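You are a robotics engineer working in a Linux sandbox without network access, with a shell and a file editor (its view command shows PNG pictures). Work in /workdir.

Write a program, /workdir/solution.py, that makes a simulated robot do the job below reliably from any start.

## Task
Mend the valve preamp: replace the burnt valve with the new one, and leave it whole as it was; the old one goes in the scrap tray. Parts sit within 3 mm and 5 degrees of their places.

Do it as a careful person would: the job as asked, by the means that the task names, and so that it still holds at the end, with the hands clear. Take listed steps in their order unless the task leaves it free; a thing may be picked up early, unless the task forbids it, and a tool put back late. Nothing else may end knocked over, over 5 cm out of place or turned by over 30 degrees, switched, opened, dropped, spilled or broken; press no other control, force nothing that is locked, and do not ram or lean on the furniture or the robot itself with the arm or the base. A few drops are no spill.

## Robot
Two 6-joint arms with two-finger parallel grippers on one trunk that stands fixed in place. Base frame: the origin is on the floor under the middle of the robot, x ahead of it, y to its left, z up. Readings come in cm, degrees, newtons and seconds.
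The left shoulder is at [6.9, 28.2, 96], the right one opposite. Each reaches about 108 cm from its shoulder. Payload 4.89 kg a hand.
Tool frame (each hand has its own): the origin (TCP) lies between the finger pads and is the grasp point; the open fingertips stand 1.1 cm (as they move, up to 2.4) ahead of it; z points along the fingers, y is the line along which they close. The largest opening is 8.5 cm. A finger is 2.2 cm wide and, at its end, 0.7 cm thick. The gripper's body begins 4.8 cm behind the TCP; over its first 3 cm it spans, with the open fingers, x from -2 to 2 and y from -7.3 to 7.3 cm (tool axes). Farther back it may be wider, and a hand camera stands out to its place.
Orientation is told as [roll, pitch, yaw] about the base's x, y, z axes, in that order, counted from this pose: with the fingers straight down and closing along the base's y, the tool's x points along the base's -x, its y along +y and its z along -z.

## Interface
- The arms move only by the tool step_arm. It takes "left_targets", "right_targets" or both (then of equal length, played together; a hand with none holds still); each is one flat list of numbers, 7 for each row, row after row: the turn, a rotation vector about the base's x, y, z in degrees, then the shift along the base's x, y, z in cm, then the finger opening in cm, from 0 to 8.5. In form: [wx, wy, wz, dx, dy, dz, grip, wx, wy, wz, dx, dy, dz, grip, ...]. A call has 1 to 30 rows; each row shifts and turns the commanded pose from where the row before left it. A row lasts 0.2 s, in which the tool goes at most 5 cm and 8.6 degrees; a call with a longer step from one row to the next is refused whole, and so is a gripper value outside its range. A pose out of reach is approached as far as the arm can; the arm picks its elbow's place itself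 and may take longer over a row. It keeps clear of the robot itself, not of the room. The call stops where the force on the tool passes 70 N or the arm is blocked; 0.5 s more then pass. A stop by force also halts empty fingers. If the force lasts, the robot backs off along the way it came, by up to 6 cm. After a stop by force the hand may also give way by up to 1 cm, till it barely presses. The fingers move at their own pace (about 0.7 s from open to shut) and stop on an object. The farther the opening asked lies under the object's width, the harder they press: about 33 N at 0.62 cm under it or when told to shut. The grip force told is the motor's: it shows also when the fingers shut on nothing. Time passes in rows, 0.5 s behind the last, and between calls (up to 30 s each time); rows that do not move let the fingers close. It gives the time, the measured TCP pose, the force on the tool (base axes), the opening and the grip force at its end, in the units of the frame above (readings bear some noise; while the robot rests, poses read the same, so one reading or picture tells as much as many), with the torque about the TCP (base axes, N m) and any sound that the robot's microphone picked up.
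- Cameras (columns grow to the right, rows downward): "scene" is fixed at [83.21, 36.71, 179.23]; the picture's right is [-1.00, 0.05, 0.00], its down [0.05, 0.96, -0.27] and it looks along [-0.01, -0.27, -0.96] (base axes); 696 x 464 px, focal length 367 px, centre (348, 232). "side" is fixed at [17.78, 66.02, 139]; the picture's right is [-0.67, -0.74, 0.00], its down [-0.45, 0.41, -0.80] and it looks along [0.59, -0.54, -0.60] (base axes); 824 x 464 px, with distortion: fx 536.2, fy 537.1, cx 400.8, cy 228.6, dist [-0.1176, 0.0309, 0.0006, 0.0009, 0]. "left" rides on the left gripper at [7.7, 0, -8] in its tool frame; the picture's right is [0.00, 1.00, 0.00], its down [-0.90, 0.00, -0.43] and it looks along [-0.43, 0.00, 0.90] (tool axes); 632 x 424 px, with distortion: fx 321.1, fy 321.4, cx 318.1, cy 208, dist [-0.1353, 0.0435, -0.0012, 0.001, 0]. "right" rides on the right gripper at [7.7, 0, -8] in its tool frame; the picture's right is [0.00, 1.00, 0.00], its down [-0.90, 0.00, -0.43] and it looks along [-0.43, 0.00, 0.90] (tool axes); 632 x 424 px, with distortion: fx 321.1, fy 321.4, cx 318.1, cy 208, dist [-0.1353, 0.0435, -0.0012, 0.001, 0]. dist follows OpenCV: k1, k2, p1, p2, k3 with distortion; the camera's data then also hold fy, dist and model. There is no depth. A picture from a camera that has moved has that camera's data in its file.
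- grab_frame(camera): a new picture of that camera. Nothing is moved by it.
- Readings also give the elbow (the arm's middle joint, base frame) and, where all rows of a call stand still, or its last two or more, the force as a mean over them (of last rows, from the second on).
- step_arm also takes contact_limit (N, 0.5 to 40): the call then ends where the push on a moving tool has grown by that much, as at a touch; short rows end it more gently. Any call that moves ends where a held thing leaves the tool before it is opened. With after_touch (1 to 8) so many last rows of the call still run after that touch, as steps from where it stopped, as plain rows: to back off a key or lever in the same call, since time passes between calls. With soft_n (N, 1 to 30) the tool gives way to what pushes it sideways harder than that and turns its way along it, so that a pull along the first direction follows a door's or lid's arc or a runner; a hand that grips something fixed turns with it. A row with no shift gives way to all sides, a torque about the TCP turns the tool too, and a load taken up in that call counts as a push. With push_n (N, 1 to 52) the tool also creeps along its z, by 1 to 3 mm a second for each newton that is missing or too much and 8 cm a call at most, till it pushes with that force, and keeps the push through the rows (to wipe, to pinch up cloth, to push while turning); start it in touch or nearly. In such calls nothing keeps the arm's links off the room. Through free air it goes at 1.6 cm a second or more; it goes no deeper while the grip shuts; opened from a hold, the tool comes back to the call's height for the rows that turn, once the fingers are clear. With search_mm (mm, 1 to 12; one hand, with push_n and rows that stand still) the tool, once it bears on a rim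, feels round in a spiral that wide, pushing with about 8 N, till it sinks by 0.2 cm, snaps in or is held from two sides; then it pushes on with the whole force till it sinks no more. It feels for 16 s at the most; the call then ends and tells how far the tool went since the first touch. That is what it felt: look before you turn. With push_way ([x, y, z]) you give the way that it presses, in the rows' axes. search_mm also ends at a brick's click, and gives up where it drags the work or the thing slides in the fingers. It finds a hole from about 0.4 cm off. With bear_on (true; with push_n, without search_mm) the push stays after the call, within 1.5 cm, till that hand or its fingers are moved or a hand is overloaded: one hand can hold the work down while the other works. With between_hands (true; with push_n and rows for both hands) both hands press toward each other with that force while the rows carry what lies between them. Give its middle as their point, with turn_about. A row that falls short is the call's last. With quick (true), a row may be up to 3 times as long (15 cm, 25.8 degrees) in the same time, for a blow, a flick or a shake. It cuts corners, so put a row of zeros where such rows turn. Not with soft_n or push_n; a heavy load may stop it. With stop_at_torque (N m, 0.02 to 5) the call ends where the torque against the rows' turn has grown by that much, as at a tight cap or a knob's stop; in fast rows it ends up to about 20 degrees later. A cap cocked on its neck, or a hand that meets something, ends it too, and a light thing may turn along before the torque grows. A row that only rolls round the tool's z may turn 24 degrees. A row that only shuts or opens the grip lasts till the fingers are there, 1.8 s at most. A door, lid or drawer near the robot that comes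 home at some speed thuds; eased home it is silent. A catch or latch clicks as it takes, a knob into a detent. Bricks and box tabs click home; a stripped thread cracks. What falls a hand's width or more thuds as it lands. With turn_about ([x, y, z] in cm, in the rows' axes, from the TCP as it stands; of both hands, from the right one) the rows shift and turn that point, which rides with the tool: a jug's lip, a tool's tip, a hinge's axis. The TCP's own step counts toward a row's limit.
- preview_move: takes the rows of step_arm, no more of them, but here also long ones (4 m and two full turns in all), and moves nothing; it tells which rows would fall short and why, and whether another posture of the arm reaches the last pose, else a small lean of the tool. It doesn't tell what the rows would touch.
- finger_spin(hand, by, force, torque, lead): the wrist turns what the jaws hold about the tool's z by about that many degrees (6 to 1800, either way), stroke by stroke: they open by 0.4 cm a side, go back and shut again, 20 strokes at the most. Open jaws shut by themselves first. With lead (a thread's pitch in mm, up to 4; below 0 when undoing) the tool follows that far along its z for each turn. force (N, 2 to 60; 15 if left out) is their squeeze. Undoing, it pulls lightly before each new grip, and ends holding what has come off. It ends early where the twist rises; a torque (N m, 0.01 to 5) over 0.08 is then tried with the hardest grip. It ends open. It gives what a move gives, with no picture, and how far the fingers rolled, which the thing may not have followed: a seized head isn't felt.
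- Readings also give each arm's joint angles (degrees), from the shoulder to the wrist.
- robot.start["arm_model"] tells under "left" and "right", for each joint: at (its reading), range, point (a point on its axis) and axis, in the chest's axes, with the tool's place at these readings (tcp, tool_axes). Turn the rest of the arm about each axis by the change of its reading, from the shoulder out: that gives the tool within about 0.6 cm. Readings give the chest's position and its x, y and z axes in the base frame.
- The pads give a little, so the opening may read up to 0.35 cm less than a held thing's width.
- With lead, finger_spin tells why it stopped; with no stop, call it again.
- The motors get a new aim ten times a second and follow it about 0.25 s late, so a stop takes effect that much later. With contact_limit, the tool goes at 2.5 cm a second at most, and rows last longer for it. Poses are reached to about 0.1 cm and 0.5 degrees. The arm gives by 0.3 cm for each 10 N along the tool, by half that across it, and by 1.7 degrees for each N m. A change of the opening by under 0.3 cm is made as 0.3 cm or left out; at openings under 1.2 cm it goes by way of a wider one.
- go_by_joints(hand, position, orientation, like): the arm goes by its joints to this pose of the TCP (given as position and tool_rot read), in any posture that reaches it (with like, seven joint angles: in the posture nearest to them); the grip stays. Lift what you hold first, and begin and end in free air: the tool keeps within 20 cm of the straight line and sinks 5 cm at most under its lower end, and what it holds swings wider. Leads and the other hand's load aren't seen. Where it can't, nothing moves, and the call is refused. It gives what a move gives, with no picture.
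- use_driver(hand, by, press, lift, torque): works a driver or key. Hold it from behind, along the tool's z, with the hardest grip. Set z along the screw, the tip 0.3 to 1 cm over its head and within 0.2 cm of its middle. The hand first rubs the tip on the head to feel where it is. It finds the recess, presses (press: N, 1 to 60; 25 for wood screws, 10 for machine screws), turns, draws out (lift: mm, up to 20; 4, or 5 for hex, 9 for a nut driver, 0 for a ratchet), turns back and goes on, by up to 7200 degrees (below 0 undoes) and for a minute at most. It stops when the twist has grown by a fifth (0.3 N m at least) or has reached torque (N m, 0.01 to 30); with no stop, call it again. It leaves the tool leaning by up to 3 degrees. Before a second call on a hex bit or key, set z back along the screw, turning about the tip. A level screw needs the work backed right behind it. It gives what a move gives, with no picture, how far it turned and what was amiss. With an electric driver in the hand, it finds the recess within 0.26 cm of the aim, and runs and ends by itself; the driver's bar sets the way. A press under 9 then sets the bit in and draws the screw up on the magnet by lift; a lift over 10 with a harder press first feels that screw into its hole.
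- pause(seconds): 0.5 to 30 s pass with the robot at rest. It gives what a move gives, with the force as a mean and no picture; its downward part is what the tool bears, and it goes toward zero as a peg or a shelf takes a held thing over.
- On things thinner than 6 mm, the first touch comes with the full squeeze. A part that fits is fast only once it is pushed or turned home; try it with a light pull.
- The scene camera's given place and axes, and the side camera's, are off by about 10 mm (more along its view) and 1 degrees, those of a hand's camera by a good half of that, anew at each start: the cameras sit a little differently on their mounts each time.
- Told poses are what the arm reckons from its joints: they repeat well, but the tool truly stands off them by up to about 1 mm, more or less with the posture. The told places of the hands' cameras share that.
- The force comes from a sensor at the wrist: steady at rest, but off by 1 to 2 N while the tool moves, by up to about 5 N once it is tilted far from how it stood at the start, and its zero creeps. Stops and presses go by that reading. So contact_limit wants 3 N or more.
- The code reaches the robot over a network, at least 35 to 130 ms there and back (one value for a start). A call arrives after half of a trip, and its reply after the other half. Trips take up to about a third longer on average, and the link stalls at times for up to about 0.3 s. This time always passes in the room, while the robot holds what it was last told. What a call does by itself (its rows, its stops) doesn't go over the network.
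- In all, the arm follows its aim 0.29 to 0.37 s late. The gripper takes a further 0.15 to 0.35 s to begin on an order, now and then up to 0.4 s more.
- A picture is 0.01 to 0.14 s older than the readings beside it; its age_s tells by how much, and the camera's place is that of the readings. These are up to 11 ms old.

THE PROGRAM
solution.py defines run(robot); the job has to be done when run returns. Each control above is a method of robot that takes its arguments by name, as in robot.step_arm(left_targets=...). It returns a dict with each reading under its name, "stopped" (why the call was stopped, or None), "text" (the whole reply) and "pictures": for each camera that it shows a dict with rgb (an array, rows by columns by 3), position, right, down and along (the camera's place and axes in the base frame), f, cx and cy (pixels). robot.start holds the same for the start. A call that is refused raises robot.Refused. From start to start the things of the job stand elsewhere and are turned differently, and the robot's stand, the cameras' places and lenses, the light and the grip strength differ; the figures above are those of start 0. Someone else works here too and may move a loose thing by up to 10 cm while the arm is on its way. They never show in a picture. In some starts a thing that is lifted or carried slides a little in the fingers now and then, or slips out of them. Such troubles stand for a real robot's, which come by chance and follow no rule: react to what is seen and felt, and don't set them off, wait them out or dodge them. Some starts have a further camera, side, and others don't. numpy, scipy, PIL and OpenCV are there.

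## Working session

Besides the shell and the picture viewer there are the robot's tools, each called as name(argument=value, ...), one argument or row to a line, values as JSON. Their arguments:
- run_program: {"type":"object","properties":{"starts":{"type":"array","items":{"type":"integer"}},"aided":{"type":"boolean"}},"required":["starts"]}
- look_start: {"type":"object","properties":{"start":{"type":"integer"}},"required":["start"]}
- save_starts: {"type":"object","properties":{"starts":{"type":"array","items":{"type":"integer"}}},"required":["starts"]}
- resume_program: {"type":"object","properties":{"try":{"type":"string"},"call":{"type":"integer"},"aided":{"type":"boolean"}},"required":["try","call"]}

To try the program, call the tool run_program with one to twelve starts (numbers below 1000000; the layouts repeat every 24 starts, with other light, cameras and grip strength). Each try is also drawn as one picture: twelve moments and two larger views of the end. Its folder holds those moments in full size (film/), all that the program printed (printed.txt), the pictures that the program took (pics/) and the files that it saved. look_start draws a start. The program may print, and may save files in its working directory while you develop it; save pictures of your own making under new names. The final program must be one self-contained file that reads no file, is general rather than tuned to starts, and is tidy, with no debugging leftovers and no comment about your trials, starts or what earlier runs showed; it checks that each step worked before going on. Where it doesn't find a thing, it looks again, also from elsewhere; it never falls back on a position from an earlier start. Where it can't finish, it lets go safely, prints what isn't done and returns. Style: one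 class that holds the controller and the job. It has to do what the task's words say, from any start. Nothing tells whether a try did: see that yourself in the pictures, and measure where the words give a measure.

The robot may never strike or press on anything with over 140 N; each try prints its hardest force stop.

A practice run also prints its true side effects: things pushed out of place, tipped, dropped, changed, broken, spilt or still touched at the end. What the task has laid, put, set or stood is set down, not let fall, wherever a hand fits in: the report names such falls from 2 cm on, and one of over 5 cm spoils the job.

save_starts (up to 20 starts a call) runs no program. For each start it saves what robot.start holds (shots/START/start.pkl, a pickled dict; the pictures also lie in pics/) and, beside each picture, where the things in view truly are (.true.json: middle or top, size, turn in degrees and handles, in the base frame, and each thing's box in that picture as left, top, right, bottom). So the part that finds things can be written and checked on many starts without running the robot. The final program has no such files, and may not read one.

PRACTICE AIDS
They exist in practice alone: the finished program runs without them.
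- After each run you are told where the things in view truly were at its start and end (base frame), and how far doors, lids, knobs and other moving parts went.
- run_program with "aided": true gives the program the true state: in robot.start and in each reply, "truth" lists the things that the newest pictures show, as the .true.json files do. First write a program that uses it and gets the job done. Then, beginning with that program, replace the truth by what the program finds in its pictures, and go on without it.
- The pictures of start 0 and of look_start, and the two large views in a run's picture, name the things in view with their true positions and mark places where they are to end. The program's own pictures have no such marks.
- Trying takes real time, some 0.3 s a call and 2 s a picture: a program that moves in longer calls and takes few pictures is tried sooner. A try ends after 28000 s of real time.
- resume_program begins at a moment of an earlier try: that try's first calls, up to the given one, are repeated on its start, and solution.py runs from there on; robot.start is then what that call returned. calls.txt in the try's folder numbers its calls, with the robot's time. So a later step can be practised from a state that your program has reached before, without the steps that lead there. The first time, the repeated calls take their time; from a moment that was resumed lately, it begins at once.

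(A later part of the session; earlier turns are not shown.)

View /workdir/v/a.png

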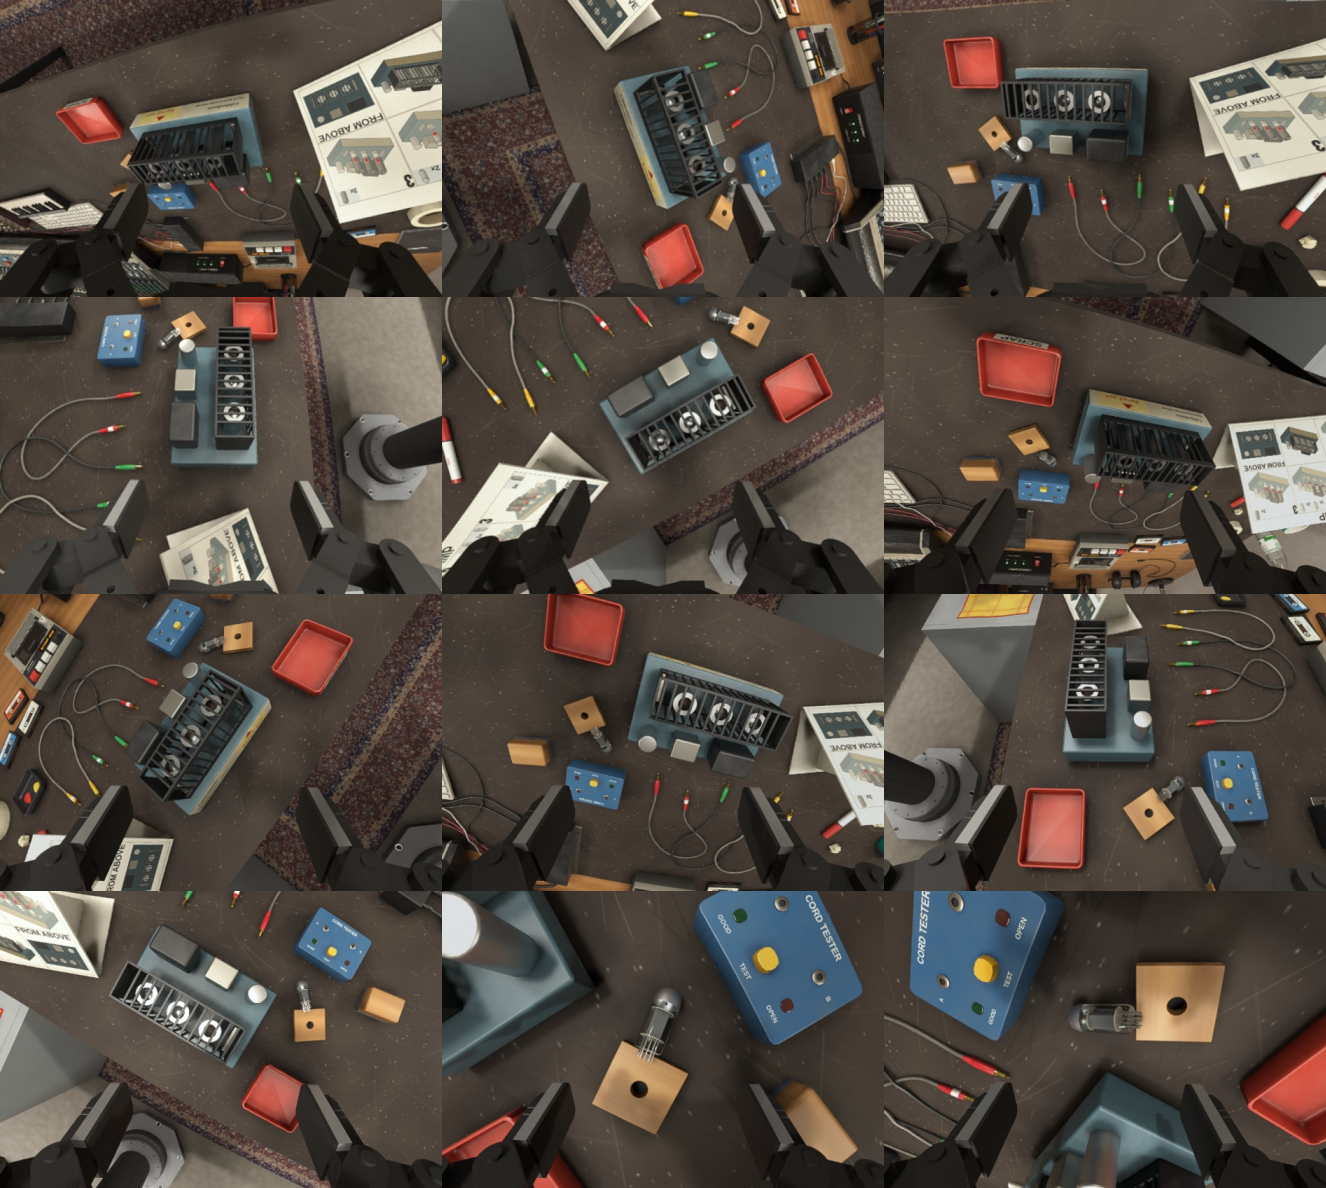

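run_program(
  starts=[25,26,27,29,30,31,32,34,35,36,37],
  aided=true,
)

```text
start 25: the program ran to its end; ended at 81 s after 31 calls; force stops 0; side effects: none; picture: runs/008_start25/film.png
truly, at the start (base frame, cm): clear valve middle [87.0, 13.8, 79.0], turned -90.0 degrees; clear valve middle [87.0, 9.0, 79.0], turned -90.0 degrees; new valve middle [92.7, -10.3, 72.0], turned -54.0 degrees; valve shield middle [87.0, 13.8, 79.1], turned -90.0 degrees; valve shield middle [87.0, 9.0, 79.1], turned -90.0 degrees; valve shield middle [87.0, 4.2, 79.1], turned -90.0 degrees; valve cage middle [87.0, 9.0, 79.7], turned -90.0 degrees; burnt valve middle [87.0, 4.2, 79.0], turned -90.0 degrees; scrap tray top [82.0, -12.5, 71.4], turned -90.0 degrees; leaflet middle [88.1, 42.0, 80.4], turned -74.0 degrees; valve preamp middle [90.0, 9.0, 75.9], turned -90.0 degrees
truly, at the end (base frame, cm): clear valve middle [87.0, 13.8, 79.0], turned -90.0 degrees; clear valve middle [87.0, 9.0, 79.0], turned -90.0 degrees; new valve middle [92.7, -10.3, 72.0], turned -54.0 degrees; valve shield middle [87.0, 13.8, 79.1], turned -90.0 degrees; valve shield middle [87.0, 9.0, 79.1], turned -90.0 degrees; valve shield middle [87.0, 4.2, 79.1], turned -90.0 degrees; valve cage middle [87.0, 9.0, 79.7], turned -90.0 degrees; burnt valve middle [87.0, 4.2, 79.0], turned -90.0 degrees; scrap tray top [82.0, -12.5, 71.4], turned -90.0 degrees
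truly, parts that move: test button slides from 0 (shut) to 2 (open) mm: -0 at the start, -0 to -0 on the way, -0 at the end

start 26: the program ran to its end; ended at 80 s after 31 calls; force stops 0; side effects: none; picture: runs/008_start26/film.png
truly, at the start (base frame, cm): clear valve middle [82.0, 13.8, 79.0], turned -90.0 degrees; clear valve middle [82.0, 9.0, 79.0], turned -90.0 degrees; new valve middle [93.2, -13.2, 72.0], turned -61.0 degrees; valve shield middle [82.0, 13.8, 79.1], turned -90.0 degrees; valve shield middle [82.0, 9.0, 79.1], turned -90.0 degrees; valve shield middle [82.0, 4.2, 79.1], turned -90.0 degrees; valve cage middle [82.0, 9.0, 79.7], turned -90.0 degrees; burnt valve middle [82.0, 4.2, 79.0], turned -90.0 degrees; scrap tray top [77.0, -12.5, 71.4], turned -90.0 degrees; leaflet middle [83.3, 41.3, 80.4], turned -75.0 degrees
truly, at the end (base frame, cm): clear valve middle [82.0, 13.8, 79.0], turned -90.0 degrees; clear valve middle [82.0, 9.0, 79.0], turned -90.0 degrees; new valve middle [93.2, -13.2, 72.0], turned -61.0 degrees; valve shield middle [82.0, 13.8, 79.1], turned -90.0 degrees; valve shield middle [82.0, 9.0, 79.1], turned -90.0 degrees; valve shield middle [82.0, 4.2, 79.1], turned -90.0 degrees; valve cage middle [82.0, 9.0, 79.7], turned -90.0 degrees; burnt valve middle [82.0, 4.2, 79.0], turned -90.0 degrees; scrap tray top [77.0, -12.5, 71.4], turned -90.0 degrees; leaflet middle [83.3, 41.3, 80.4], turned -75.0 degrees
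truly, parts that move: test button slides from 0 (shut) to 2 (open) mm: -0 at the start, -0 to -0 on the way, -0 at the end

start 27: the program ran to its end; ended at 79 s after 30 calls; force stops 0; side effects: none; picture: runs/008_start27/film.png
truly, at the start (base frame, cm): new valve middle [96.0, -6.3, 72.0], turned 134.0 degrees; valve shield middle [82.0, 13.8, 79.1], turned -90.0 degrees; valve shield middle [82.0, 9.0, 79.1], turned -90.0 degrees; valve shield middle [82.0, 4.2, 79.1], turned -90.0 degrees; valve cage middle [82.0, 9.0, 79.7], turned -90.0 degrees; scrap tray top [77.0, -12.5, 71.4], turned -90.0 degrees; scrap tray middle [77.0, -12.5, 72.3], turned -90.0 degrees
truly, at the end (base frame, cm): clear valve middle [82.0, 13.8, 79.0], turned -90.0 degrees; clear valve middle [82.0, 9.0, 79.0], turned -90.0 degrees; new valve middle [96.0, -6.3, 72.0], turned 134.0 degrees; valve shield middle [82.0, 13.8, 79.1], turned -90.0 degrees; valve shield middle [82.0, 9.0, 79.1], turned -90.0 degrees; valve shield middle [82.0, 4.2, 79.1], turned -90.0 degrees; valve cage middle [82.0, 9.0, 79.7], turned -90.0 degrees; burnt valve middle [82.0, 4.2, 79.0], turned -90.0 degrees; scrap tray top [77.0, -12.5, 71.4], turned -90.0 degrees; leaflet middle [82.1, 46.8, 80.4], turned -67.0 degrees
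truly, parts that move: test button slides from 0 (shut) to 2 (open) mm: -0 at the start, -0 to -0 on the way, -0 at the end

start 29: the program ran to its end; ended at 95 s after 34 calls; force stops 0; side effects: none; picture: runs/008_start29/film.png
truly, at the start (base frame, cm): new valve middle [77.9, 1.0, 72.0], turned -5.0 degrees; valve shield middle [87.0, 8.8, 79.1], turned -90.0 degrees; valve shield middle [87.0, 4.0, 79.1], turned -90.0 degrees; valve shield middle [87.0, -0.8, 79.1], turned -90.0 degrees; valve cage middle [87.0, 4.0, 79.7], turned -90.0 degrees; scrap tray top [82.0, -17.5, 71.4], turned -90.0 degrees; scrap tray middle [82.0, -17.5, 72.3], turned -90.0 degrees; leaflet middle [86.6, 33.5, 80.4], turned -73.0 degrees
truly, at the end (base frame, cm): new valve middle [77.9, 1.0, 72.0], turned -5.0 degrees; valve shield middle [87.0, 8.8, 79.1], turned -90.0 degrees; valve shield middle [87.0, 4.0, 79.1], turned -90.0 degrees; valve shield middle [87.0, -0.8, 79.1], turned -90.0 degrees; valve cage middle [87.0, 4.0, 79.7], turned -90.0 degrees; scrap tray top [82.0, -17.5, 71.4], turned -90.0 degrees
truly, parts that move: test button slides from 0 (shut) to 2 (open) mm: -0 at the start, -0 to -0 on the way, -0 at the end

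start 30: the program ran to its end; ended at 76 s after 30 calls; force stops 0; side effects: none; picture: runs/008_start30/film.png
truly, at the start (base frame, cm): new valve middle [78.0, -26.3, 72.0], turned -148.0 degrees; valve shield middle [77.0, 8.8, 79.1], turned -90.0 degrees; valve shield middle [77.0, 4.0, 79.1], turned -90.0 degrees; valve shield middle [77.0, -0.8, 79.1], turned -90.0 degrees; valve cage middle [77.0, 4.0, 79.7], turned -90.0 degrees; scrap tray top [70.9, -21.2, 71.4], turned -95.0 degrees; scrap tray middle [70.9, -21.2, 72.3], turned -95.0 degrees
truly, at the end (base frame, cm): clear valve middle [77.0, 8.8, 79.0], turned -90.0 degrees; clear valve middle [77.0, 4.0, 79.0], turned -90.0 degrees; new valve middle [78.0, -26.3, 72.0], turned -148.0 degrees; valve shield middle [77.0, 8.8, 79.1], turned -90.0 degrees; valve shield middle [77.0, 4.0, 79.1], turned -90.0 degrees; valve shield middle [77.0, -0.8, 79.1], turned -90.0 degrees; valve cage middle [77.0, 4.0, 79.7], turned -90.0 degrees; burnt valve middle [77.0, -0.8, 79.0], turned -90.0 degrees; scrap tray top [70.9, -21.2, 71.4], turned -95.0 degrees; leaflet middle [77.8, 39.9, 80.4], turned -71.0 degrees
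truly, parts that move: test button slides from 0 (shut) to 2 (open) mm: -0 at the start, -0 to -0 on the way, -0 at the end; ctrl key slides from 0 (shut) to 2 (open) mm: -0 at the start, -0 to -0 on the way, -0 at the end

start 31: the program ran to its end; ended at 76 s after 30 calls; force stops 0; side effects: none; picture: runs/008_start31/film.png
truly, at the start (base frame, cm): clear valve middle [77.0, 13.8, 79.0], turned -90.0 degrees; clear valve middle [77.0, 9.0, 79.0], turned -90.0 degrees; new valve middle [91.2, -8.0, 72.0], turned 107.0 degrees; valve shield middle [77.0, 13.8, 79.1], turned -90.0 degrees; valve shield middle [77.0, 9.0, 79.1], turned -90.0 degrees; valve shield middle [77.0, 4.2, 79.1], turned -90.0 degrees; valve cage middle [77.0, 9.0, 79.7], turned -90.0 degrees; burnt valve middle [77.0, 4.2, 79.0], turned -90.0 degrees; scrap tray top [72.0, -12.5, 71.4], turned -90.0 degrees; scrap tray middle [72.0, -12.5, 72.3], turned -90.0 degrees; leaflet middle [76.8, 45.0, 80.4], turned -70.0 degrees
truly, at the end (base frame, cm): clear valve middle [77.0, 13.8, 79.0], turned -90.0 degrees; clear valve middle [77.0, 9.0, 79.0], turned -90.0 degrees; new valve middle [91.2, -8.0, 72.0], turned 107.0 degrees; valve shield middle [77.0, 13.8, 79.1], turned -90.0 degrees; valve shield middle [77.0, 9.0, 79.1], turned -90.0 degrees; valve shield middle [77.0, 4.2, 79.1], turned -90.0 degrees; valve cage middle [77.0, 9.0, 79.7], turned -90.0 degrees; burnt valve middle [77.0, 4.2, 79.0], turned -90.0 degrees; scrap tray top [72.0, -12.5, 71.4], turned -90.0 degrees; leaflet middle [76.8, 45.0, 80.4], turned -70.0 degrees
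truly, parts that move: test button slides from 0 (shut) to 2 (open) mm: -0 at the start, -0 to -0 on the way, -0 at the end; low c piano key turns from 0 (shut) to 4 (open) degrees: -0 at the start, -0 to -0 on the way, -0 at the end

start 32: the program ran to its end; ended at 81 s after 30 calls; force stops 0; side effects: none; picture: runs/008_start32/film.png
truly, at the start (base frame, cm): clear valve middle [87.0, 18.8, 79.0], turned -90.0 degrees; clear valve middle [87.0, 14.0, 79.0], turned -90.0 degrees; new valve middle [87.3, -13.1, 72.0], turned -142.0 degrees; valve shield middle [87.0, 18.8, 79.1], turned -90.0 degrees; valve shield middle [87.0, 14.0, 79.1], turned -90.0 degrees; valve shield middle [87.0, 9.2, 79.1], turned -90.0 degrees; valve cage middle [87.0, 14.0, 79.7], turned -90.0 degrees; burnt valve middle [87.0, 9.2, 79.0], turned -90.0 degrees; scrap tray top [80.4, -7.7, 71.4], turned -94.0 degrees; leaflet middle [86.9, 48.9, 80.4], turned -69.0 degrees; scrap tray middle [80.4, -7.7, 72.3], turned -94.0 degrees
truly, at the end (base frame, cm): clear valve middle [87.0, 18.8, 79.0], turned -90.0 degrees; clear valve middle [87.0, 14.0, 79.0], turned -90.0 degrees; new valve middle [83.1, -21.3, 72.1], turned 155.0 degrees; valve shield middle [87.0, 18.8, 79.1], turned -90.0 degrees; valve shield middle [87.0, 14.0, 79.1], turned -90.0 degrees; valve shield middle [87.0, 9.2, 79.1], turned -90.0 degrees; valve cage middle [87.0, 14.0, 79.7], turned -90.0 degrees; burnt valve middle [87.0, 9.2, 79.0], turned -90.0 degrees; scrap tray top [80.4, -7.7, 71.4], turned -94.0 degrees
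truly, parts that move: test button slides from 0 (shut) to 2 (open) mm: -0 at the start, -0 to -0 on the way, -0 at the end

start 34: the program ran to its end; ended at 82 s after 31 calls; force stops 0; side effects: none; picture: runs/008_start34/film.png
truly, at the start (base frame, cm): new valve middle [95.8, -24.9, 72.0], turned -53.0 degrees; valve shield middle [87.0, 8.8, 79.1], turned -90.0 degrees; valve shield middle [87.0, 4.0, 79.1], turned -90.0 degrees; valve shield middle [87.0, -0.8, 79.1], turned -90.0 degrees; valve cage middle [87.0, 4.0, 79.7], turned -90.0 degrees; scrap tray top [82.0, -17.5, 71.4], turned -90.0 degrees
truly, at the end (base frame, cm): clear valve middle [87.0, 8.8, 79.0], turned -90.0 degrees; clear valve middle [87.0, 4.0, 79.0], turned -90.0 degrees; new valve middle [95.8, -24.9, 72.0], turned -53.0 degrees; valve shield middle [87.0, 8.8, 79.1], turned -90.0 degrees; valve shield middle [87.0, 4.0, 79.1], turned -90.0 degrees; valve shield middle [87.0, -0.8, 79.1], turned -90.0 degrees; valve cage middle [87.0, 4.0, 79.7], turned -90.0 degrees; burnt valve middle [87.0, -0.8, 79.0], turned -90.0 degrees; scrap tray top [82.0, -17.5, 71.4], turned -90.0 degrees
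truly, parts that move: test button slides from 0 (shut) to 2 (open) mm: -0 at the start, -0 to -0 on the way, -0 at the end; ctrl key slides from 0 (shut) to 2 (open) mm: -0 at the start, -0 to -0 on the way, -0 at the end

start 35: the program ran to its end; ended at 81 s after 30 calls; force stops 0; side effects: none; picture: runs/008_start35/film.png
truly, at the start (base frame, cm): new valve middle [91.7, -10.9, 72.0], turned 74.0 degrees; valve shield middle [87.0, 18.8, 79.1], turned -90.0 degrees; valve shield middle [87.0, 14.0, 79.1], turned -90.0 degrees; valve shield middle [87.0, 9.2, 79.1], turned -90.0 degrees; valve cage middle [87.0, 14.0, 79.7], turned -90.0 degrees; scrap tray top [82.0, -7.5, 71.4], turned -90.0 degrees; leaflet middle [88.6, 50.0, 80.4], turned -78.0 degrees
truly, at the end (base frame, cm): clear valve middle [87.0, 18.8, 79.0], turned -90.0 degrees; clear valve middle [87.0, 14.0, 79.0], turned -90.0 degrees; new valve middle [91.7, -10.9, 72.0], turned 74.0 degrees; valve shield middle [87.0, 18.8, 79.1], turned -90.0 degrees; valve shield middle [87.0, 14.0, 79.1], turned -90.0 degrees; valve shield middle [87.0, 9.2, 79.1], turned -90.0 degrees; valve cage middle [87.0, 14.0, 79.7], turned -90.0 degrees; burnt valve middle [87.0, 9.2, 79.0], turned -90.0 degrees; scrap tray top [82.0, -7.5, 71.4], turned -90.0 degrees
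truly, parts that move: test button slides from 0 (shut) to 2 (open) mm: -0 at the start, -0 to -0 on the way, -0 at the end

start 36: the program crashed; ended at 67 s after 25 calls; force stops 0; side effects: none; picture: runs/008_start36/film.png
truly, at the start (base frame, cm): clear valve middle [87.0, 8.8, 79.0], turned -90.0 degrees; clear valve middle [87.0, 4.0, 79.0], turned -90.0 degrees; new valve middle [79.3, 8.5, 72.0], turned -108.0 degrees; valve shield middle [87.0, 8.8, 79.1], turned -90.0 degrees; valve shield middle [87.0, 4.0, 79.1], turned -90.0 degrees; valve shield middle [87.0, -0.8, 79.1], turned -90.0 degrees; valve cage middle [87.0, 4.0, 79.7], turned -90.0 degrees; burnt valve middle [87.0, -0.8, 79.0], turned -90.0 degrees; scrap tray top [82.0, -17.5, 71.4], turned -90.0 degrees; scrap tray middle [82.0, -17.5, 72.3], turned -90.0 degrees; leaflet middle [86.2, 40.7, 80.4], turned -69.0 degrees; valve holder middle [93.5, -15.5, 71.7], turned -90.0 degrees
truly, at the end (base frame, cm): clear valve middle [87.0, 8.8, 79.0], turned -90.0 degrees; clear valve middle [87.0, 4.0, 79.0], turned -90.0 degrees; new valve middle [79.3, 8.5, 72.0], turned -108.0 degrees; valve shield middle [87.0, 8.8, 79.1], turned -90.0 degrees; valve shield middle [87.0, 4.0, 79.1], turned -90.0 degrees; valve shield middle [87.0, -0.8, 79.1], turned -90.0 degrees; valve cage middle [87.0, 4.0, 79.7], turned -90.0 degrees; burnt valve middle [87.0, -0.8, 79.0], turned -90.0 degrees; scrap tray top [82.0, -17.5, 71.4], turned -90.0 degrees
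truly, parts that move: test button slides from 0 (shut) to 2 (open) mm: -0 at the start, -0 to -0 on the way, -0 at the end
Traceback (most recent call last):
  File "solution.py", line 433, in run
    j.save('valve',j.look(hand,nv,17,-Z))
                   ~~~~~~^^^^^^^^^^^^^^^
  File "solution.py", line 377, in look
    self.travel(hand, pose)
    ~~~~~~~~~~~^^^^^^^^^^^^
  File "solution.py", line 291, in travel
    self.go_round(hand, goal)
    ~~~~~~~~~~~~~^^^^^^^^^^^^
  File "solution.py", line 296, in go_round
    raise RuntimeError(f"there is no free way for the {hand} arm")
RuntimeError: there is no free way for the left arm

start 37: the program ran to its end; ended at 89 s after 32 calls; force stops 0; side effects: none; picture: runs/008_start37/film.png
truly, at the start (base frame, cm): clear valve middle [77.0, 23.8, 79.0], turned -90.0 degrees; clear valve middle [77.0, 19.0, 79.0], turned -90.0 degrees; new valve middle [70.1, 10.1, 72.0], turned -19.0 degrees; valve shield middle [77.0, 23.8, 79.1], turned -90.0 degrees; valve shield middle [77.0, 19.0, 79.1], turned -90.0 degrees; valve shield middle [77.0, 14.2, 79.1], turned -90.0 degrees; valve cage middle [77.0, 19.0, 79.7], turned -90.0 degrees; burnt valve middle [77.0, 14.2, 79.0], turned -90.0 degrees; scrap tray top [72.0, -2.5, 71.4], turned -90.0 degrees; leaflet middle [81.7, 51.9, 80.4], turned -90.0 degrees; valve preamp middle [80.0, 19.0, 75.9], turned -90.0 degrees; scrap tray middle [72.0, -2.5, 72.3], turned -90.0 degrees; plain spare plug middle [95.7, 42.3, 71.4], turned -96.0 degrees
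truly, at the end (base frame, cm): clear valve middle [77.0, 23.8, 79.0], turned -90.0 degrees; clear valve middle [77.0, 19.0, 79.0], turned -90.0 degrees; new valve middle [70.1, 10.1, 72.0], turned -19.0 degrees; valve shield middle [77.0, 23.8, 79.1], turned -90.0 degrees; valve shield middle [77.0, 19.0, 79.1], turned -90.0 degrees; valve shield middle [77.0, 14.2, 79.1], turned -90.0 degrees; valve cage middle [77.0, 19.0, 79.7], turned -90.0 degrees; burnt valve middle [77.0, 14.2, 79.0], turned -90.0 degrees; scrap tray top [72.0, -2.5, 71.4], turned -90.0 degrees; leaflet middle [81.7, 51.9, 80.4], turned -90.0 degrees
truly, parts that move: test button slides from 0 (shut) to 2 (open) mm: -0 at the start, -0 to -0 on the way, -0 at the end
```

run_program(
  starts=[38,39,16,17,18,19,20,21,22,23],
  aided=true,
)

```text
start 38: the program ran to its end; ended at 79 s after 30 calls; force stops 0; side effects: none; picture: runs/009_start38/film.png
truly, at the start (base frame, cm): clear valve middle [82.0, 9.0, 79.0], turned -90.0 degrees; new valve middle [91.7, -16.7, 72.1], turned -123.0 degrees; valve shield middle [82.0, 13.8, 79.1], turned -90.0 degrees; valve shield middle [82.0, 9.0, 79.1], turned -90.0 degrees; valve shield middle [82.0, 4.2, 79.1], turned -90.0 degrees; valve cage middle [82.0, 9.0, 79.7], turned -90.0 degrees; burnt valve middle [82.0, 4.2, 79.0], turned -90.0 degrees; scrap tray top [77.0, -12.5, 71.4], turned -90.0 degrees
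truly, at the end (base frame, cm): clear valve middle [82.0, 13.8, 79.0], turned -90.0 degrees; clear valve middle [82.0, 9.0, 79.0], turned -90.0 degrees; new valve middle [91.7, -16.7, 72.1], turned -123.0 degrees; valve shield middle [82.0, 13.8, 79.1], turned -90.0 degrees; valve shield middle [82.0, 9.0, 79.1], turned -90.0 degrees; valve shield middle [82.0, 4.2, 79.1], turned -90.0 degrees; valve cage middle [82.0, 9.0, 79.7], turned -90.0 degrees; burnt valve middle [82.0, 4.2, 79.0], turned -90.0 degrees; scrap tray top [77.0, -12.5, 71.4], turned -90.0 degrees; leaflet middle [81.0, 43.2, 80.4], turned -68.0 degrees
truly, parts that move: test button slides from 0 (shut) to 2 (open) mm: -0 at the start, -0 to -0 on the way, -0 at the end

start 39: the program crashed; ended at 63 s after 25 calls; force stops 0; side effects: none; picture: runs/009_start39/film.png
truly, at the start (base frame, cm): clear valve middle [82.0, 13.8, 79.0], turned -90.0 degrees; clear valve middle [82.0, 9.0, 79.0], turned -90.0 degrees; new valve middle [74.6, 11.2, 72.0], turned 34.0 degrees; valve shield middle [82.0, 13.8, 79.1], turned -90.0 degrees; valve shield middle [82.0, 9.0, 79.1], turned -90.0 degrees; valve shield middle [82.0, 4.2, 79.1], turned -90.0 degrees; valve cage middle [82.0, 9.0, 79.7], turned -90.0 degrees; burnt valve middle [82.0, 4.2, 79.0], turned -90.0 degrees; scrap tray top [77.0, -12.5, 71.4], turned -90.0 degrees; leaflet middle [81.7, 42.0, 80.4], turned -70.0 degrees; scrap tray middle [77.0, -12.5, 72.3], turned -90.0 degrees; valve preamp middle [85.0, 9.0, 75.9], turned -90.0 degrees; valve holder middle [88.5, -10.5, 71.7], turned -90.0 degrees
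truly, at the end (base frame, cm): clear valve middle [82.0, 13.8, 79.0], turned -90.0 degrees; clear valve middle [82.0, 9.0, 79.0], turned -90.0 degrees; new valve middle [74.6, 11.2, 72.0], turned 34.0 degrees; valve shield middle [82.0, 13.8, 79.1], turned -90.0 degrees; valve shield middle [82.0, 9.0, 79.1], turned -90.0 degrees; valve shield middle [82.0, 4.2, 79.1], turned -90.0 degrees; valve cage middle [82.0, 9.0, 79.7], turned -90.0 degrees; burnt valve middle [82.0, 4.2, 79.0], turned -90.0 degrees; scrap tray top [77.0, -12.5, 71.4], turned -90.0 degrees; leaflet middle [81.7, 42.0, 80.4], turned -70.0 degrees
truly, parts that move: test button slides from 0 (shut) to 2 (open) mm: -0 at the start, -0 to -0 on the way, -0 at the end
Traceback (most recent call last):
  File "solution.py", line 433, in run
    j.save('valve',j.look(hand,nv,17,-Z))
                   ~~~~~~^^^^^^^^^^^^^^^
  File "solution.py", line 377, in look
    self.travel(hand, pose)
    ~~~~~~~~~~~^^^^^^^^^^^^
  File "solution.py", line 291, in travel
    self.go_round(hand, goal)
    ~~~~~~~~~~~~~^^^^^^^^^^^^
  File "solution.py", line 296, in go_round
    raise RuntimeError(f"there is no free way for the {hand} arm")
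RuntimeError: there is no free way for the left arm

start 16: the program ran to its end; ended at 93 s after 32 calls; force stops 0; side effects: none; picture: runs/009_start16/film.png
truly, at the start (base frame, cm): clear valve middle [87.0, 23.8, 79.0], turned -90.0 degrees; clear valve middle [87.0, 19.0, 79.0], turned -90.0 degrees; new valve middle [96.5, 2.2, 72.0], turned -9.0 degrees; valve shield middle [87.0, 23.8, 79.1], turned -90.0 degrees; valve shield middle [87.0, 19.0, 79.1], turned -90.0 degrees; valve shield middle [87.0, 14.2, 79.1], turned -90.0 degrees; valve cage middle [87.0, 19.0, 79.7], turned -90.0 degrees; burnt valve middle [87.0, 14.2, 79.0], turned -90.0 degrees; scrap tray top [82.0, -2.5, 71.4], turned -90.0 degrees; scrap tray middle [82.0, -2.5, 72.3], turned -90.0 degrees
truly, at the end (base frame, cm): clear valve middle [87.0, 23.8, 79.0], turned -90.0 degrees; clear valve middle [87.0, 19.0, 79.0], turned -90.0 degrees; new valve middle [96.5, 2.2, 72.0], turned -9.0 degrees; valve shield middle [87.0, 23.8, 79.1], turned -90.0 degrees; valve shield middle [87.0, 19.0, 79.1], turned -90.0 degrees; valve shield middle [87.0, 14.2, 79.1], turned -90.0 degrees; valve cage middle [87.0, 19.0, 79.7], turned -90.0 degrees; burnt valve middle [87.0, 14.2, 79.0], turned -90.0 degrees; scrap tray top [82.0, -2.5, 71.4], turned -90.0 degrees
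truly, parts that move: test button slides from 0 (shut) to 2 (open) mm: -0 at the start, -0 to -0 on the way, -0 at the end

start 17: the program ran to its end; ended at 86 s after 33 calls; force stops 0; side effects: none; picture: runs/009_start17/film.png
truly, at the start (base frame, cm): new valve middle [73.6, 8.1, 72.0], turned -96.0 degrees; valve shield middle [82.0, 13.8, 79.1], turned -90.0 degrees; valve shield middle [82.0, 9.0, 79.1], turned -90.0 degrees; valve shield middle [82.0, 4.2, 79.1], turned -90.0 degrees; valve cage middle [82.0, 9.0, 79.7], turned -90.0 degrees; scrap tray top [77.0, -12.5, 71.4], turned -90.0 degrees; leaflet middle [80.8, 44.0, 80.4], turned -70.0 degrees; scrap tray middle [77.0, -12.5, 72.3], turned -90.0 degrees
truly, at the end (base frame, cm): new valve middle [73.6, 8.1, 72.0], turned -96.0 degrees; valve shield middle [82.0, 13.8, 79.1], turned -90.0 degrees; valve shield middle [82.0, 9.0, 79.1], turned -90.0 degrees; valve shield middle [82.0, 4.2, 79.1], turned -90.0 degrees; valve cage middle [82.0, 9.0, 79.7], turned -90.0 degrees; scrap tray top [77.0, -12.5, 71.4], turned -90.0 degrees; leaflet middle [80.8, 44.0, 80.4], turned -70.0 degrees
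truly, parts that move: test button slides from 0 (shut) to 2 (open) mm: -0 at the start, -0 to -0 on the way, -0 at the end

start 18: the program ran to its end; ended at 92 s after 34 calls; force stops 0; side effects: none; picture: runs/009_start18/film.png
truly, at the start (base frame, cm): clear valve middle [82.0, 23.8, 79.0], turned -90.0 degrees; clear valve middle [82.0, 19.0, 79.0], turned -90.0 degrees; new valve middle [75.3, 6.8, 72.0], turned -138.0 degrees; valve shield middle [82.0, 23.8, 79.1], turned -90.0 degrees; valve shield middle [82.0, 19.0, 79.1], turned -90.0 degrees; valve shield middle [82.0, 14.2, 79.1], turned -90.0 degrees; valve cage middle [82.0, 19.0, 79.7], turned -90.0 degrees; burnt valve middle [82.0, 14.2, 79.0], turned -90.0 degrees; scrap tray top [78.5, -0.9, 71.4], turned 0.0 degrees; scrap tray middle [78.5, -0.9, 72.3], turned 0.0 degrees
truly, at the end (base frame, cm): clear valve middle [82.0, 23.8, 79.0], turned -90.0 degrees; clear valve middle [82.0, 19.0, 79.0], turned -90.0 degrees; new valve middle [75.3, 6.8, 72.0], turned -138.0 degrees; valve shield middle [82.0, 23.8, 79.1], turned -90.0 degrees; valve shield middle [82.0, 19.0, 79.1], turned -90.0 degrees; valve shield middle [82.0, 14.2, 79.1], turned -90.0 degrees; valve cage middle [82.0, 19.0, 79.7], turned -90.0 degrees; burnt valve middle [82.0, 14.2, 79.0], turned -90.0 degrees; scrap tray top [78.5, -0.9, 71.4], turned 0.0 degrees; leaflet middle [81.8, 51.6, 80.4], turned -68.0 degrees
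truly, parts that move: test button slides from 0 (shut) to 2 (open) mm: -0 at the start, -0 to -0 on the way, -0 at the end

start 19: the program ran to its end; ended at 80 s after 31 calls; force stops 0; side effects: none; picture: runs/009_start19/film.png
truly, at the start (base frame, cm): clear valve middle [87.0, 18.8, 79.0], turned -90.0 degrees; clear valve middle [87.0, 14.0, 79.0], turned -90.0 degrees; new valve middle [96.0, -13.2, 72.0], turned 87.0 degrees; valve shield middle [87.0, 18.8, 79.1], turned -90.0 degrees; valve shield middle [87.0, 14.0, 79.1], turned -90.0 degrees; valve shield middle [87.0, 9.2, 79.1], turned -90.0 degrees; valve cage middle [87.0, 14.0, 79.7], turned -90.0 degrees; burnt valve middle [87.0, 9.2, 79.0], turned -90.0 degrees; scrap tray top [82.0, -7.5, 71.4], turned -90.0 degrees; leaflet middle [86.7, 45.5, 80.4], turned -70.0 degrees; scrap tray middle [82.0, -7.5, 72.3], turned -90.0 degrees; valve holder middle [93.5, -5.5, 71.7], turned -90.0 degrees
truly, at the end (base frame, cm): clear valve middle [87.0, 18.8, 79.0], turned -90.0 degrees; clear valve middle [87.0, 14.0, 79.0], turned -90.0 degrees; new valve middle [96.0, -13.2, 72.0], turned 87.0 degrees; valve shield middle [87.0, 18.8, 79.1], turned -90.0 degrees; valve shield middle [87.0, 14.0, 79.1], turned -90.0 degrees; valve shield middle [87.0, 9.2, 79.1], turned -90.0 degrees; valve cage middle [87.0, 14.0, 79.7], turned -90.0 degrees; burnt valve middle [87.0, 9.2, 79.0], turned -90.0 degrees; scrap tray top [82.0, -7.5, 71.4], turned -90.0 degrees
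truly, parts that move: test button slides from 0 (shut) to 2 (open) mm: -0 at the start, -0 to -0 on the way, -0 at the end

start 20: the program ran to its end; ended at 78 s after 30 calls; force stops 0; side effects: none; picture: runs/009_start20/film.png
truly, at the start (base frame, cm): new valve middle [86.9, -18.5, 72.0], turned -28.0 degrees; valve shield middle [77.0, 8.8, 79.1], turned -90.0 degrees; valve shield middle [77.0, 4.0, 79.1], turned -90.0 degrees; valve shield middle [77.0, -0.8, 79.1], turned -90.0 degrees; valve cage middle [77.0, 4.0, 79.7], turned -90.0 degrees; scrap tray top [72.0, -17.5, 71.4], turned -90.0 degrees; leaflet middle [77.0, 39.5, 80.4], turned -70.0 degrees
truly, at the end (base frame, cm): clear valve middle [77.0, 8.8, 79.0], turned -90.0 degrees; clear valve middle [77.0, 4.0, 79.0], turned -90.0 degrees; new valve middle [86.9, -18.5, 72.0], turned -28.0 degrees; valve shield middle [77.0, 8.8, 79.1], turned -90.0 degrees; valve shield middle [77.0, 4.0, 79.1], turned -90.0 degrees; valve shield middle [77.0, -0.8, 79.1], turned -90.0 degrees; valve cage middle [77.0, 4.0, 79.7], turned -90.0 degrees; burnt valve middle [77.0, -0.8, 79.0], turned -90.0 degrees; scrap tray top [72.0, -17.5, 71.4], turned -90.0 degrees; leaflet middle [77.0, 39.5, 80.4], turned -70.0 degrees
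truly, parts that move: test button slides from 0 (shut) to 2 (open) mm: -0 at the start, -0 to -0 on the way, -0 at the end

start 21: the program ran to its end; ended at 73 s after 29 calls; force stops 0; side effects: none; picture: runs/009_start21/film.png
truly, at the start (base frame, cm): clear valve middle [78.3, 11.9, 79.0], turned -135.0 degrees; clear valve middle [75.0, 8.5, 79.0], turned -135.0 degrees; new valve middle [71.9, -8.6, 72.0], turned -34.0 degrees; valve shield middle [78.3, 11.9, 79.1], turned -135.0 degrees; valve shield middle [75.0, 8.5, 79.1], turned -135.0 degrees; valve shield middle [71.6, 5.1, 79.1], turned -135.0 degrees; valve cage middle [75.0, 8.5, 79.7], turned -135.0 degrees; burnt valve middle [71.6, 5.1, 79.0], turned -135.0 degrees; scrap tray top [57.7, -2.3, 71.4], turned -26.0 degrees; felt cleaning block middle [67.9, -25.5, 72.6], turned -123.0 degrees; valve holder middle [65.8, -9.9, 71.7], turned -135.0 degrees; scrap tray middle [57.7, -2.3, 72.3], turned -26.0 degrees; test button middle [79.0, -17.5, 74.6], slid to -0.0 (shut 0.0, open 0.2)
truly, at the end (base frame, cm): clear valve middle [78.3, 11.9, 79.0], turned -135.0 degrees; clear valve middle [75.0, 8.5, 79.0], turned -135.0 degrees; new valve middle [71.9, -8.6, 72.0], turned -34.0 degrees; valve shield middle [78.3, 11.9, 79.1], turned -135.0 degrees; valve shield middle [75.0, 8.5, 79.1], turned -135.0 degrees; valve shield middle [71.6, 5.1, 79.1], turned -135.0 degrees; valve cage middle [75.0, 8.5, 79.7], turned -135.0 degrees; burnt valve middle [71.6, 5.1, 79.0], turned -135.0 degrees; scrap tray top [57.7, -2.3, 71.4], turned -26.0 degrees; low c sharp piano key middle [47.2, -51.5, 73.9], turned to -0.0 degrees (shut 0.0, open 4.0); caps key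 middle [60.9, -49.9, 72.1], slid to -0.0 (shut 0.0, open 0.2); shift key middle [58.9, -49.1, 72.0], slid to -0.0 (shut 0.0, open 0.2); letter a key middle [59.3, -52.1, 72.1], slid to -0.0 (shut 0.0, open 0.2); tab key middle [62.7, -50.9, 72.2], slid to -0.0 (shut 0.0, open 0.2); letter q key middle [61.2, -52.9, 72.2], slid to -0.0 (shut 0.0, open 0.2); letter y key middle [57.0, -51.7, 72.0], slid to -0.0 (shut 0.0, open 0.2)
truly, parts that move: test button slides from 0 (shut) to 2 (open) mm: -0 at the start, -0 to -0 on the way, -0 at the end; low c sharp piano key turns from 0 (shut) to 4 (open) degrees: -0 at the start, -0 to -0 on the way, -0 at the end; caps key slides from 0 (shut) to 2 (open) mm: -0 at the start, -0 to -0 on the way, -0 at the end; shift key slides from 0 (shut) to 2 (open) mm: -0 at the start, -0 to -0 on the way, -0 at the end; letter a key slides from 0 (shut) to 2 (open) mm: -0 at the start, -0 to -0 on the way, -0 at the end; tab key slides from 0 (shut) to 2 (open) mm: -0 at the start, -0 to -0 on the way, -0 at the end; letter q key slides from 0 (shut) to 2 (open) mm: -0 at the start, -0 to -0 on the way, -0 at the end; letter y key slides from 0 (shut) to 2 (open) mm: -0 at the start, -0 to -0 on the way, -0 at the end

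start 22: the program ran to its end; ended at 80 s after 30 calls; force stops 0; side effects: none; picture: runs/009_start22/film.png
truly, at the start (base frame, cm): clear valve middle [82.0, 18.8, 79.0], turned -90.0 degrees; clear valve middle [82.0, 14.0, 79.0], turned -90.0 degrees; new valve middle [86.1, -7.7, 72.0], turned 178.0 degrees; valve shield middle [82.0, 18.8, 79.1], turned -90.0 degrees; valve shield middle [82.0, 14.0, 79.1], turned -90.0 degrees; valve shield middle [82.0, 9.2, 79.1], turned -90.0 degrees; valve cage middle [82.0, 14.0, 79.7], turned -90.0 degrees; burnt valve middle [82.0, 9.2, 79.0], turned -90.0 degrees; scrap tray top [77.0, -7.5, 71.4], turned -90.0 degrees; leaflet middle [81.3, 48.6, 80.4], turned -70.0 degrees
truly, at the end (base frame, cm): clear valve middle [82.0, 18.8, 79.0], turned -90.0 degrees; clear valve middle [82.0, 14.0, 79.0], turned -90.0 degrees; new valve middle [86.1, -7.7, 72.0], turned 178.0 degrees; valve shield middle [82.0, 18.8, 79.1], turned -90.0 degrees; valve shield middle [82.0, 14.0, 79.1], turned -90.0 degrees; valve shield middle [82.0, 9.2, 79.1], turned -90.0 degrees; valve cage middle [82.0, 14.0, 79.7], turned -90.0 degrees; burnt valve middle [82.0, 9.2, 79.0], turned -90.0 degrees; scrap tray top [77.0, -7.5, 71.4], turned -90.0 degrees; leaflet middle [81.3, 48.6, 80.4], turned -70.0 degrees
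truly, parts that move: test button slides from 0 (shut) to 2 (open) mm: -0 at the start, -0 to -0 on the way, -0 at the end

start 23: the program ran to its end; ended at 92 s after 33 calls; force stops 0; side effects: none; picture: runs/009_start23/film.png
truly, at the start (base frame, cm): clear valve middle [82.0, 13.8, 79.0], turned -90.0 degrees; clear valve middle [82.0, 9.0, 79.0], turned -90.0 degrees; new valve middle [97.1, 1.4, 72.0], turned 6.0 degrees; valve shield middle [82.0, 13.8, 79.1], turned -90.0 degrees; valve shield middle [82.0, 9.0, 79.1], turned -90.0 degrees; valve shield middle [82.0, 4.2, 79.1], turned -90.0 degrees; valve cage middle [82.0, 9.0, 79.7], turned -90.0 degrees; burnt valve middle [82.0, 4.2, 79.0], turned -90.0 degrees; scrap tray top [77.0, -12.5, 71.4], turned -90.0 degrees; scrap tray middle [77.0, -12.5, 72.3], turned -90.0 degrees
truly, at the end (base frame, cm): clear valve middle [82.0, 13.8, 79.0], turned -90.0 degrees; clear valve middle [82.0, 9.0, 79.0], turned -90.0 degrees; new valve middle [97.1, 1.4, 72.0], turned 6.0 degrees; valve shield middle [82.0, 13.8, 79.1], turned -90.0 degrees; valve shield middle [82.0, 9.0, 79.1], turned -90.0 degrees; valve shield middle [82.0, 4.2, 79.1], turned -90.0 degrees; valve cage middle [82.0, 9.0, 79.7], turned -90.0 degrees; burnt valve middle [82.0, 4.2, 79.0], turned -90.0 degrees; scrap tray top [77.0, -12.5, 71.4], turned -90.0 degrees; leaflet middle [83.0, 44.8, 80.4], turned -74.0 degrees
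truly, parts that move: test button slides from 0 (shut) to 2 (open) mm: -0 at the start, -0 to -0 on the way, -0 at the end
```

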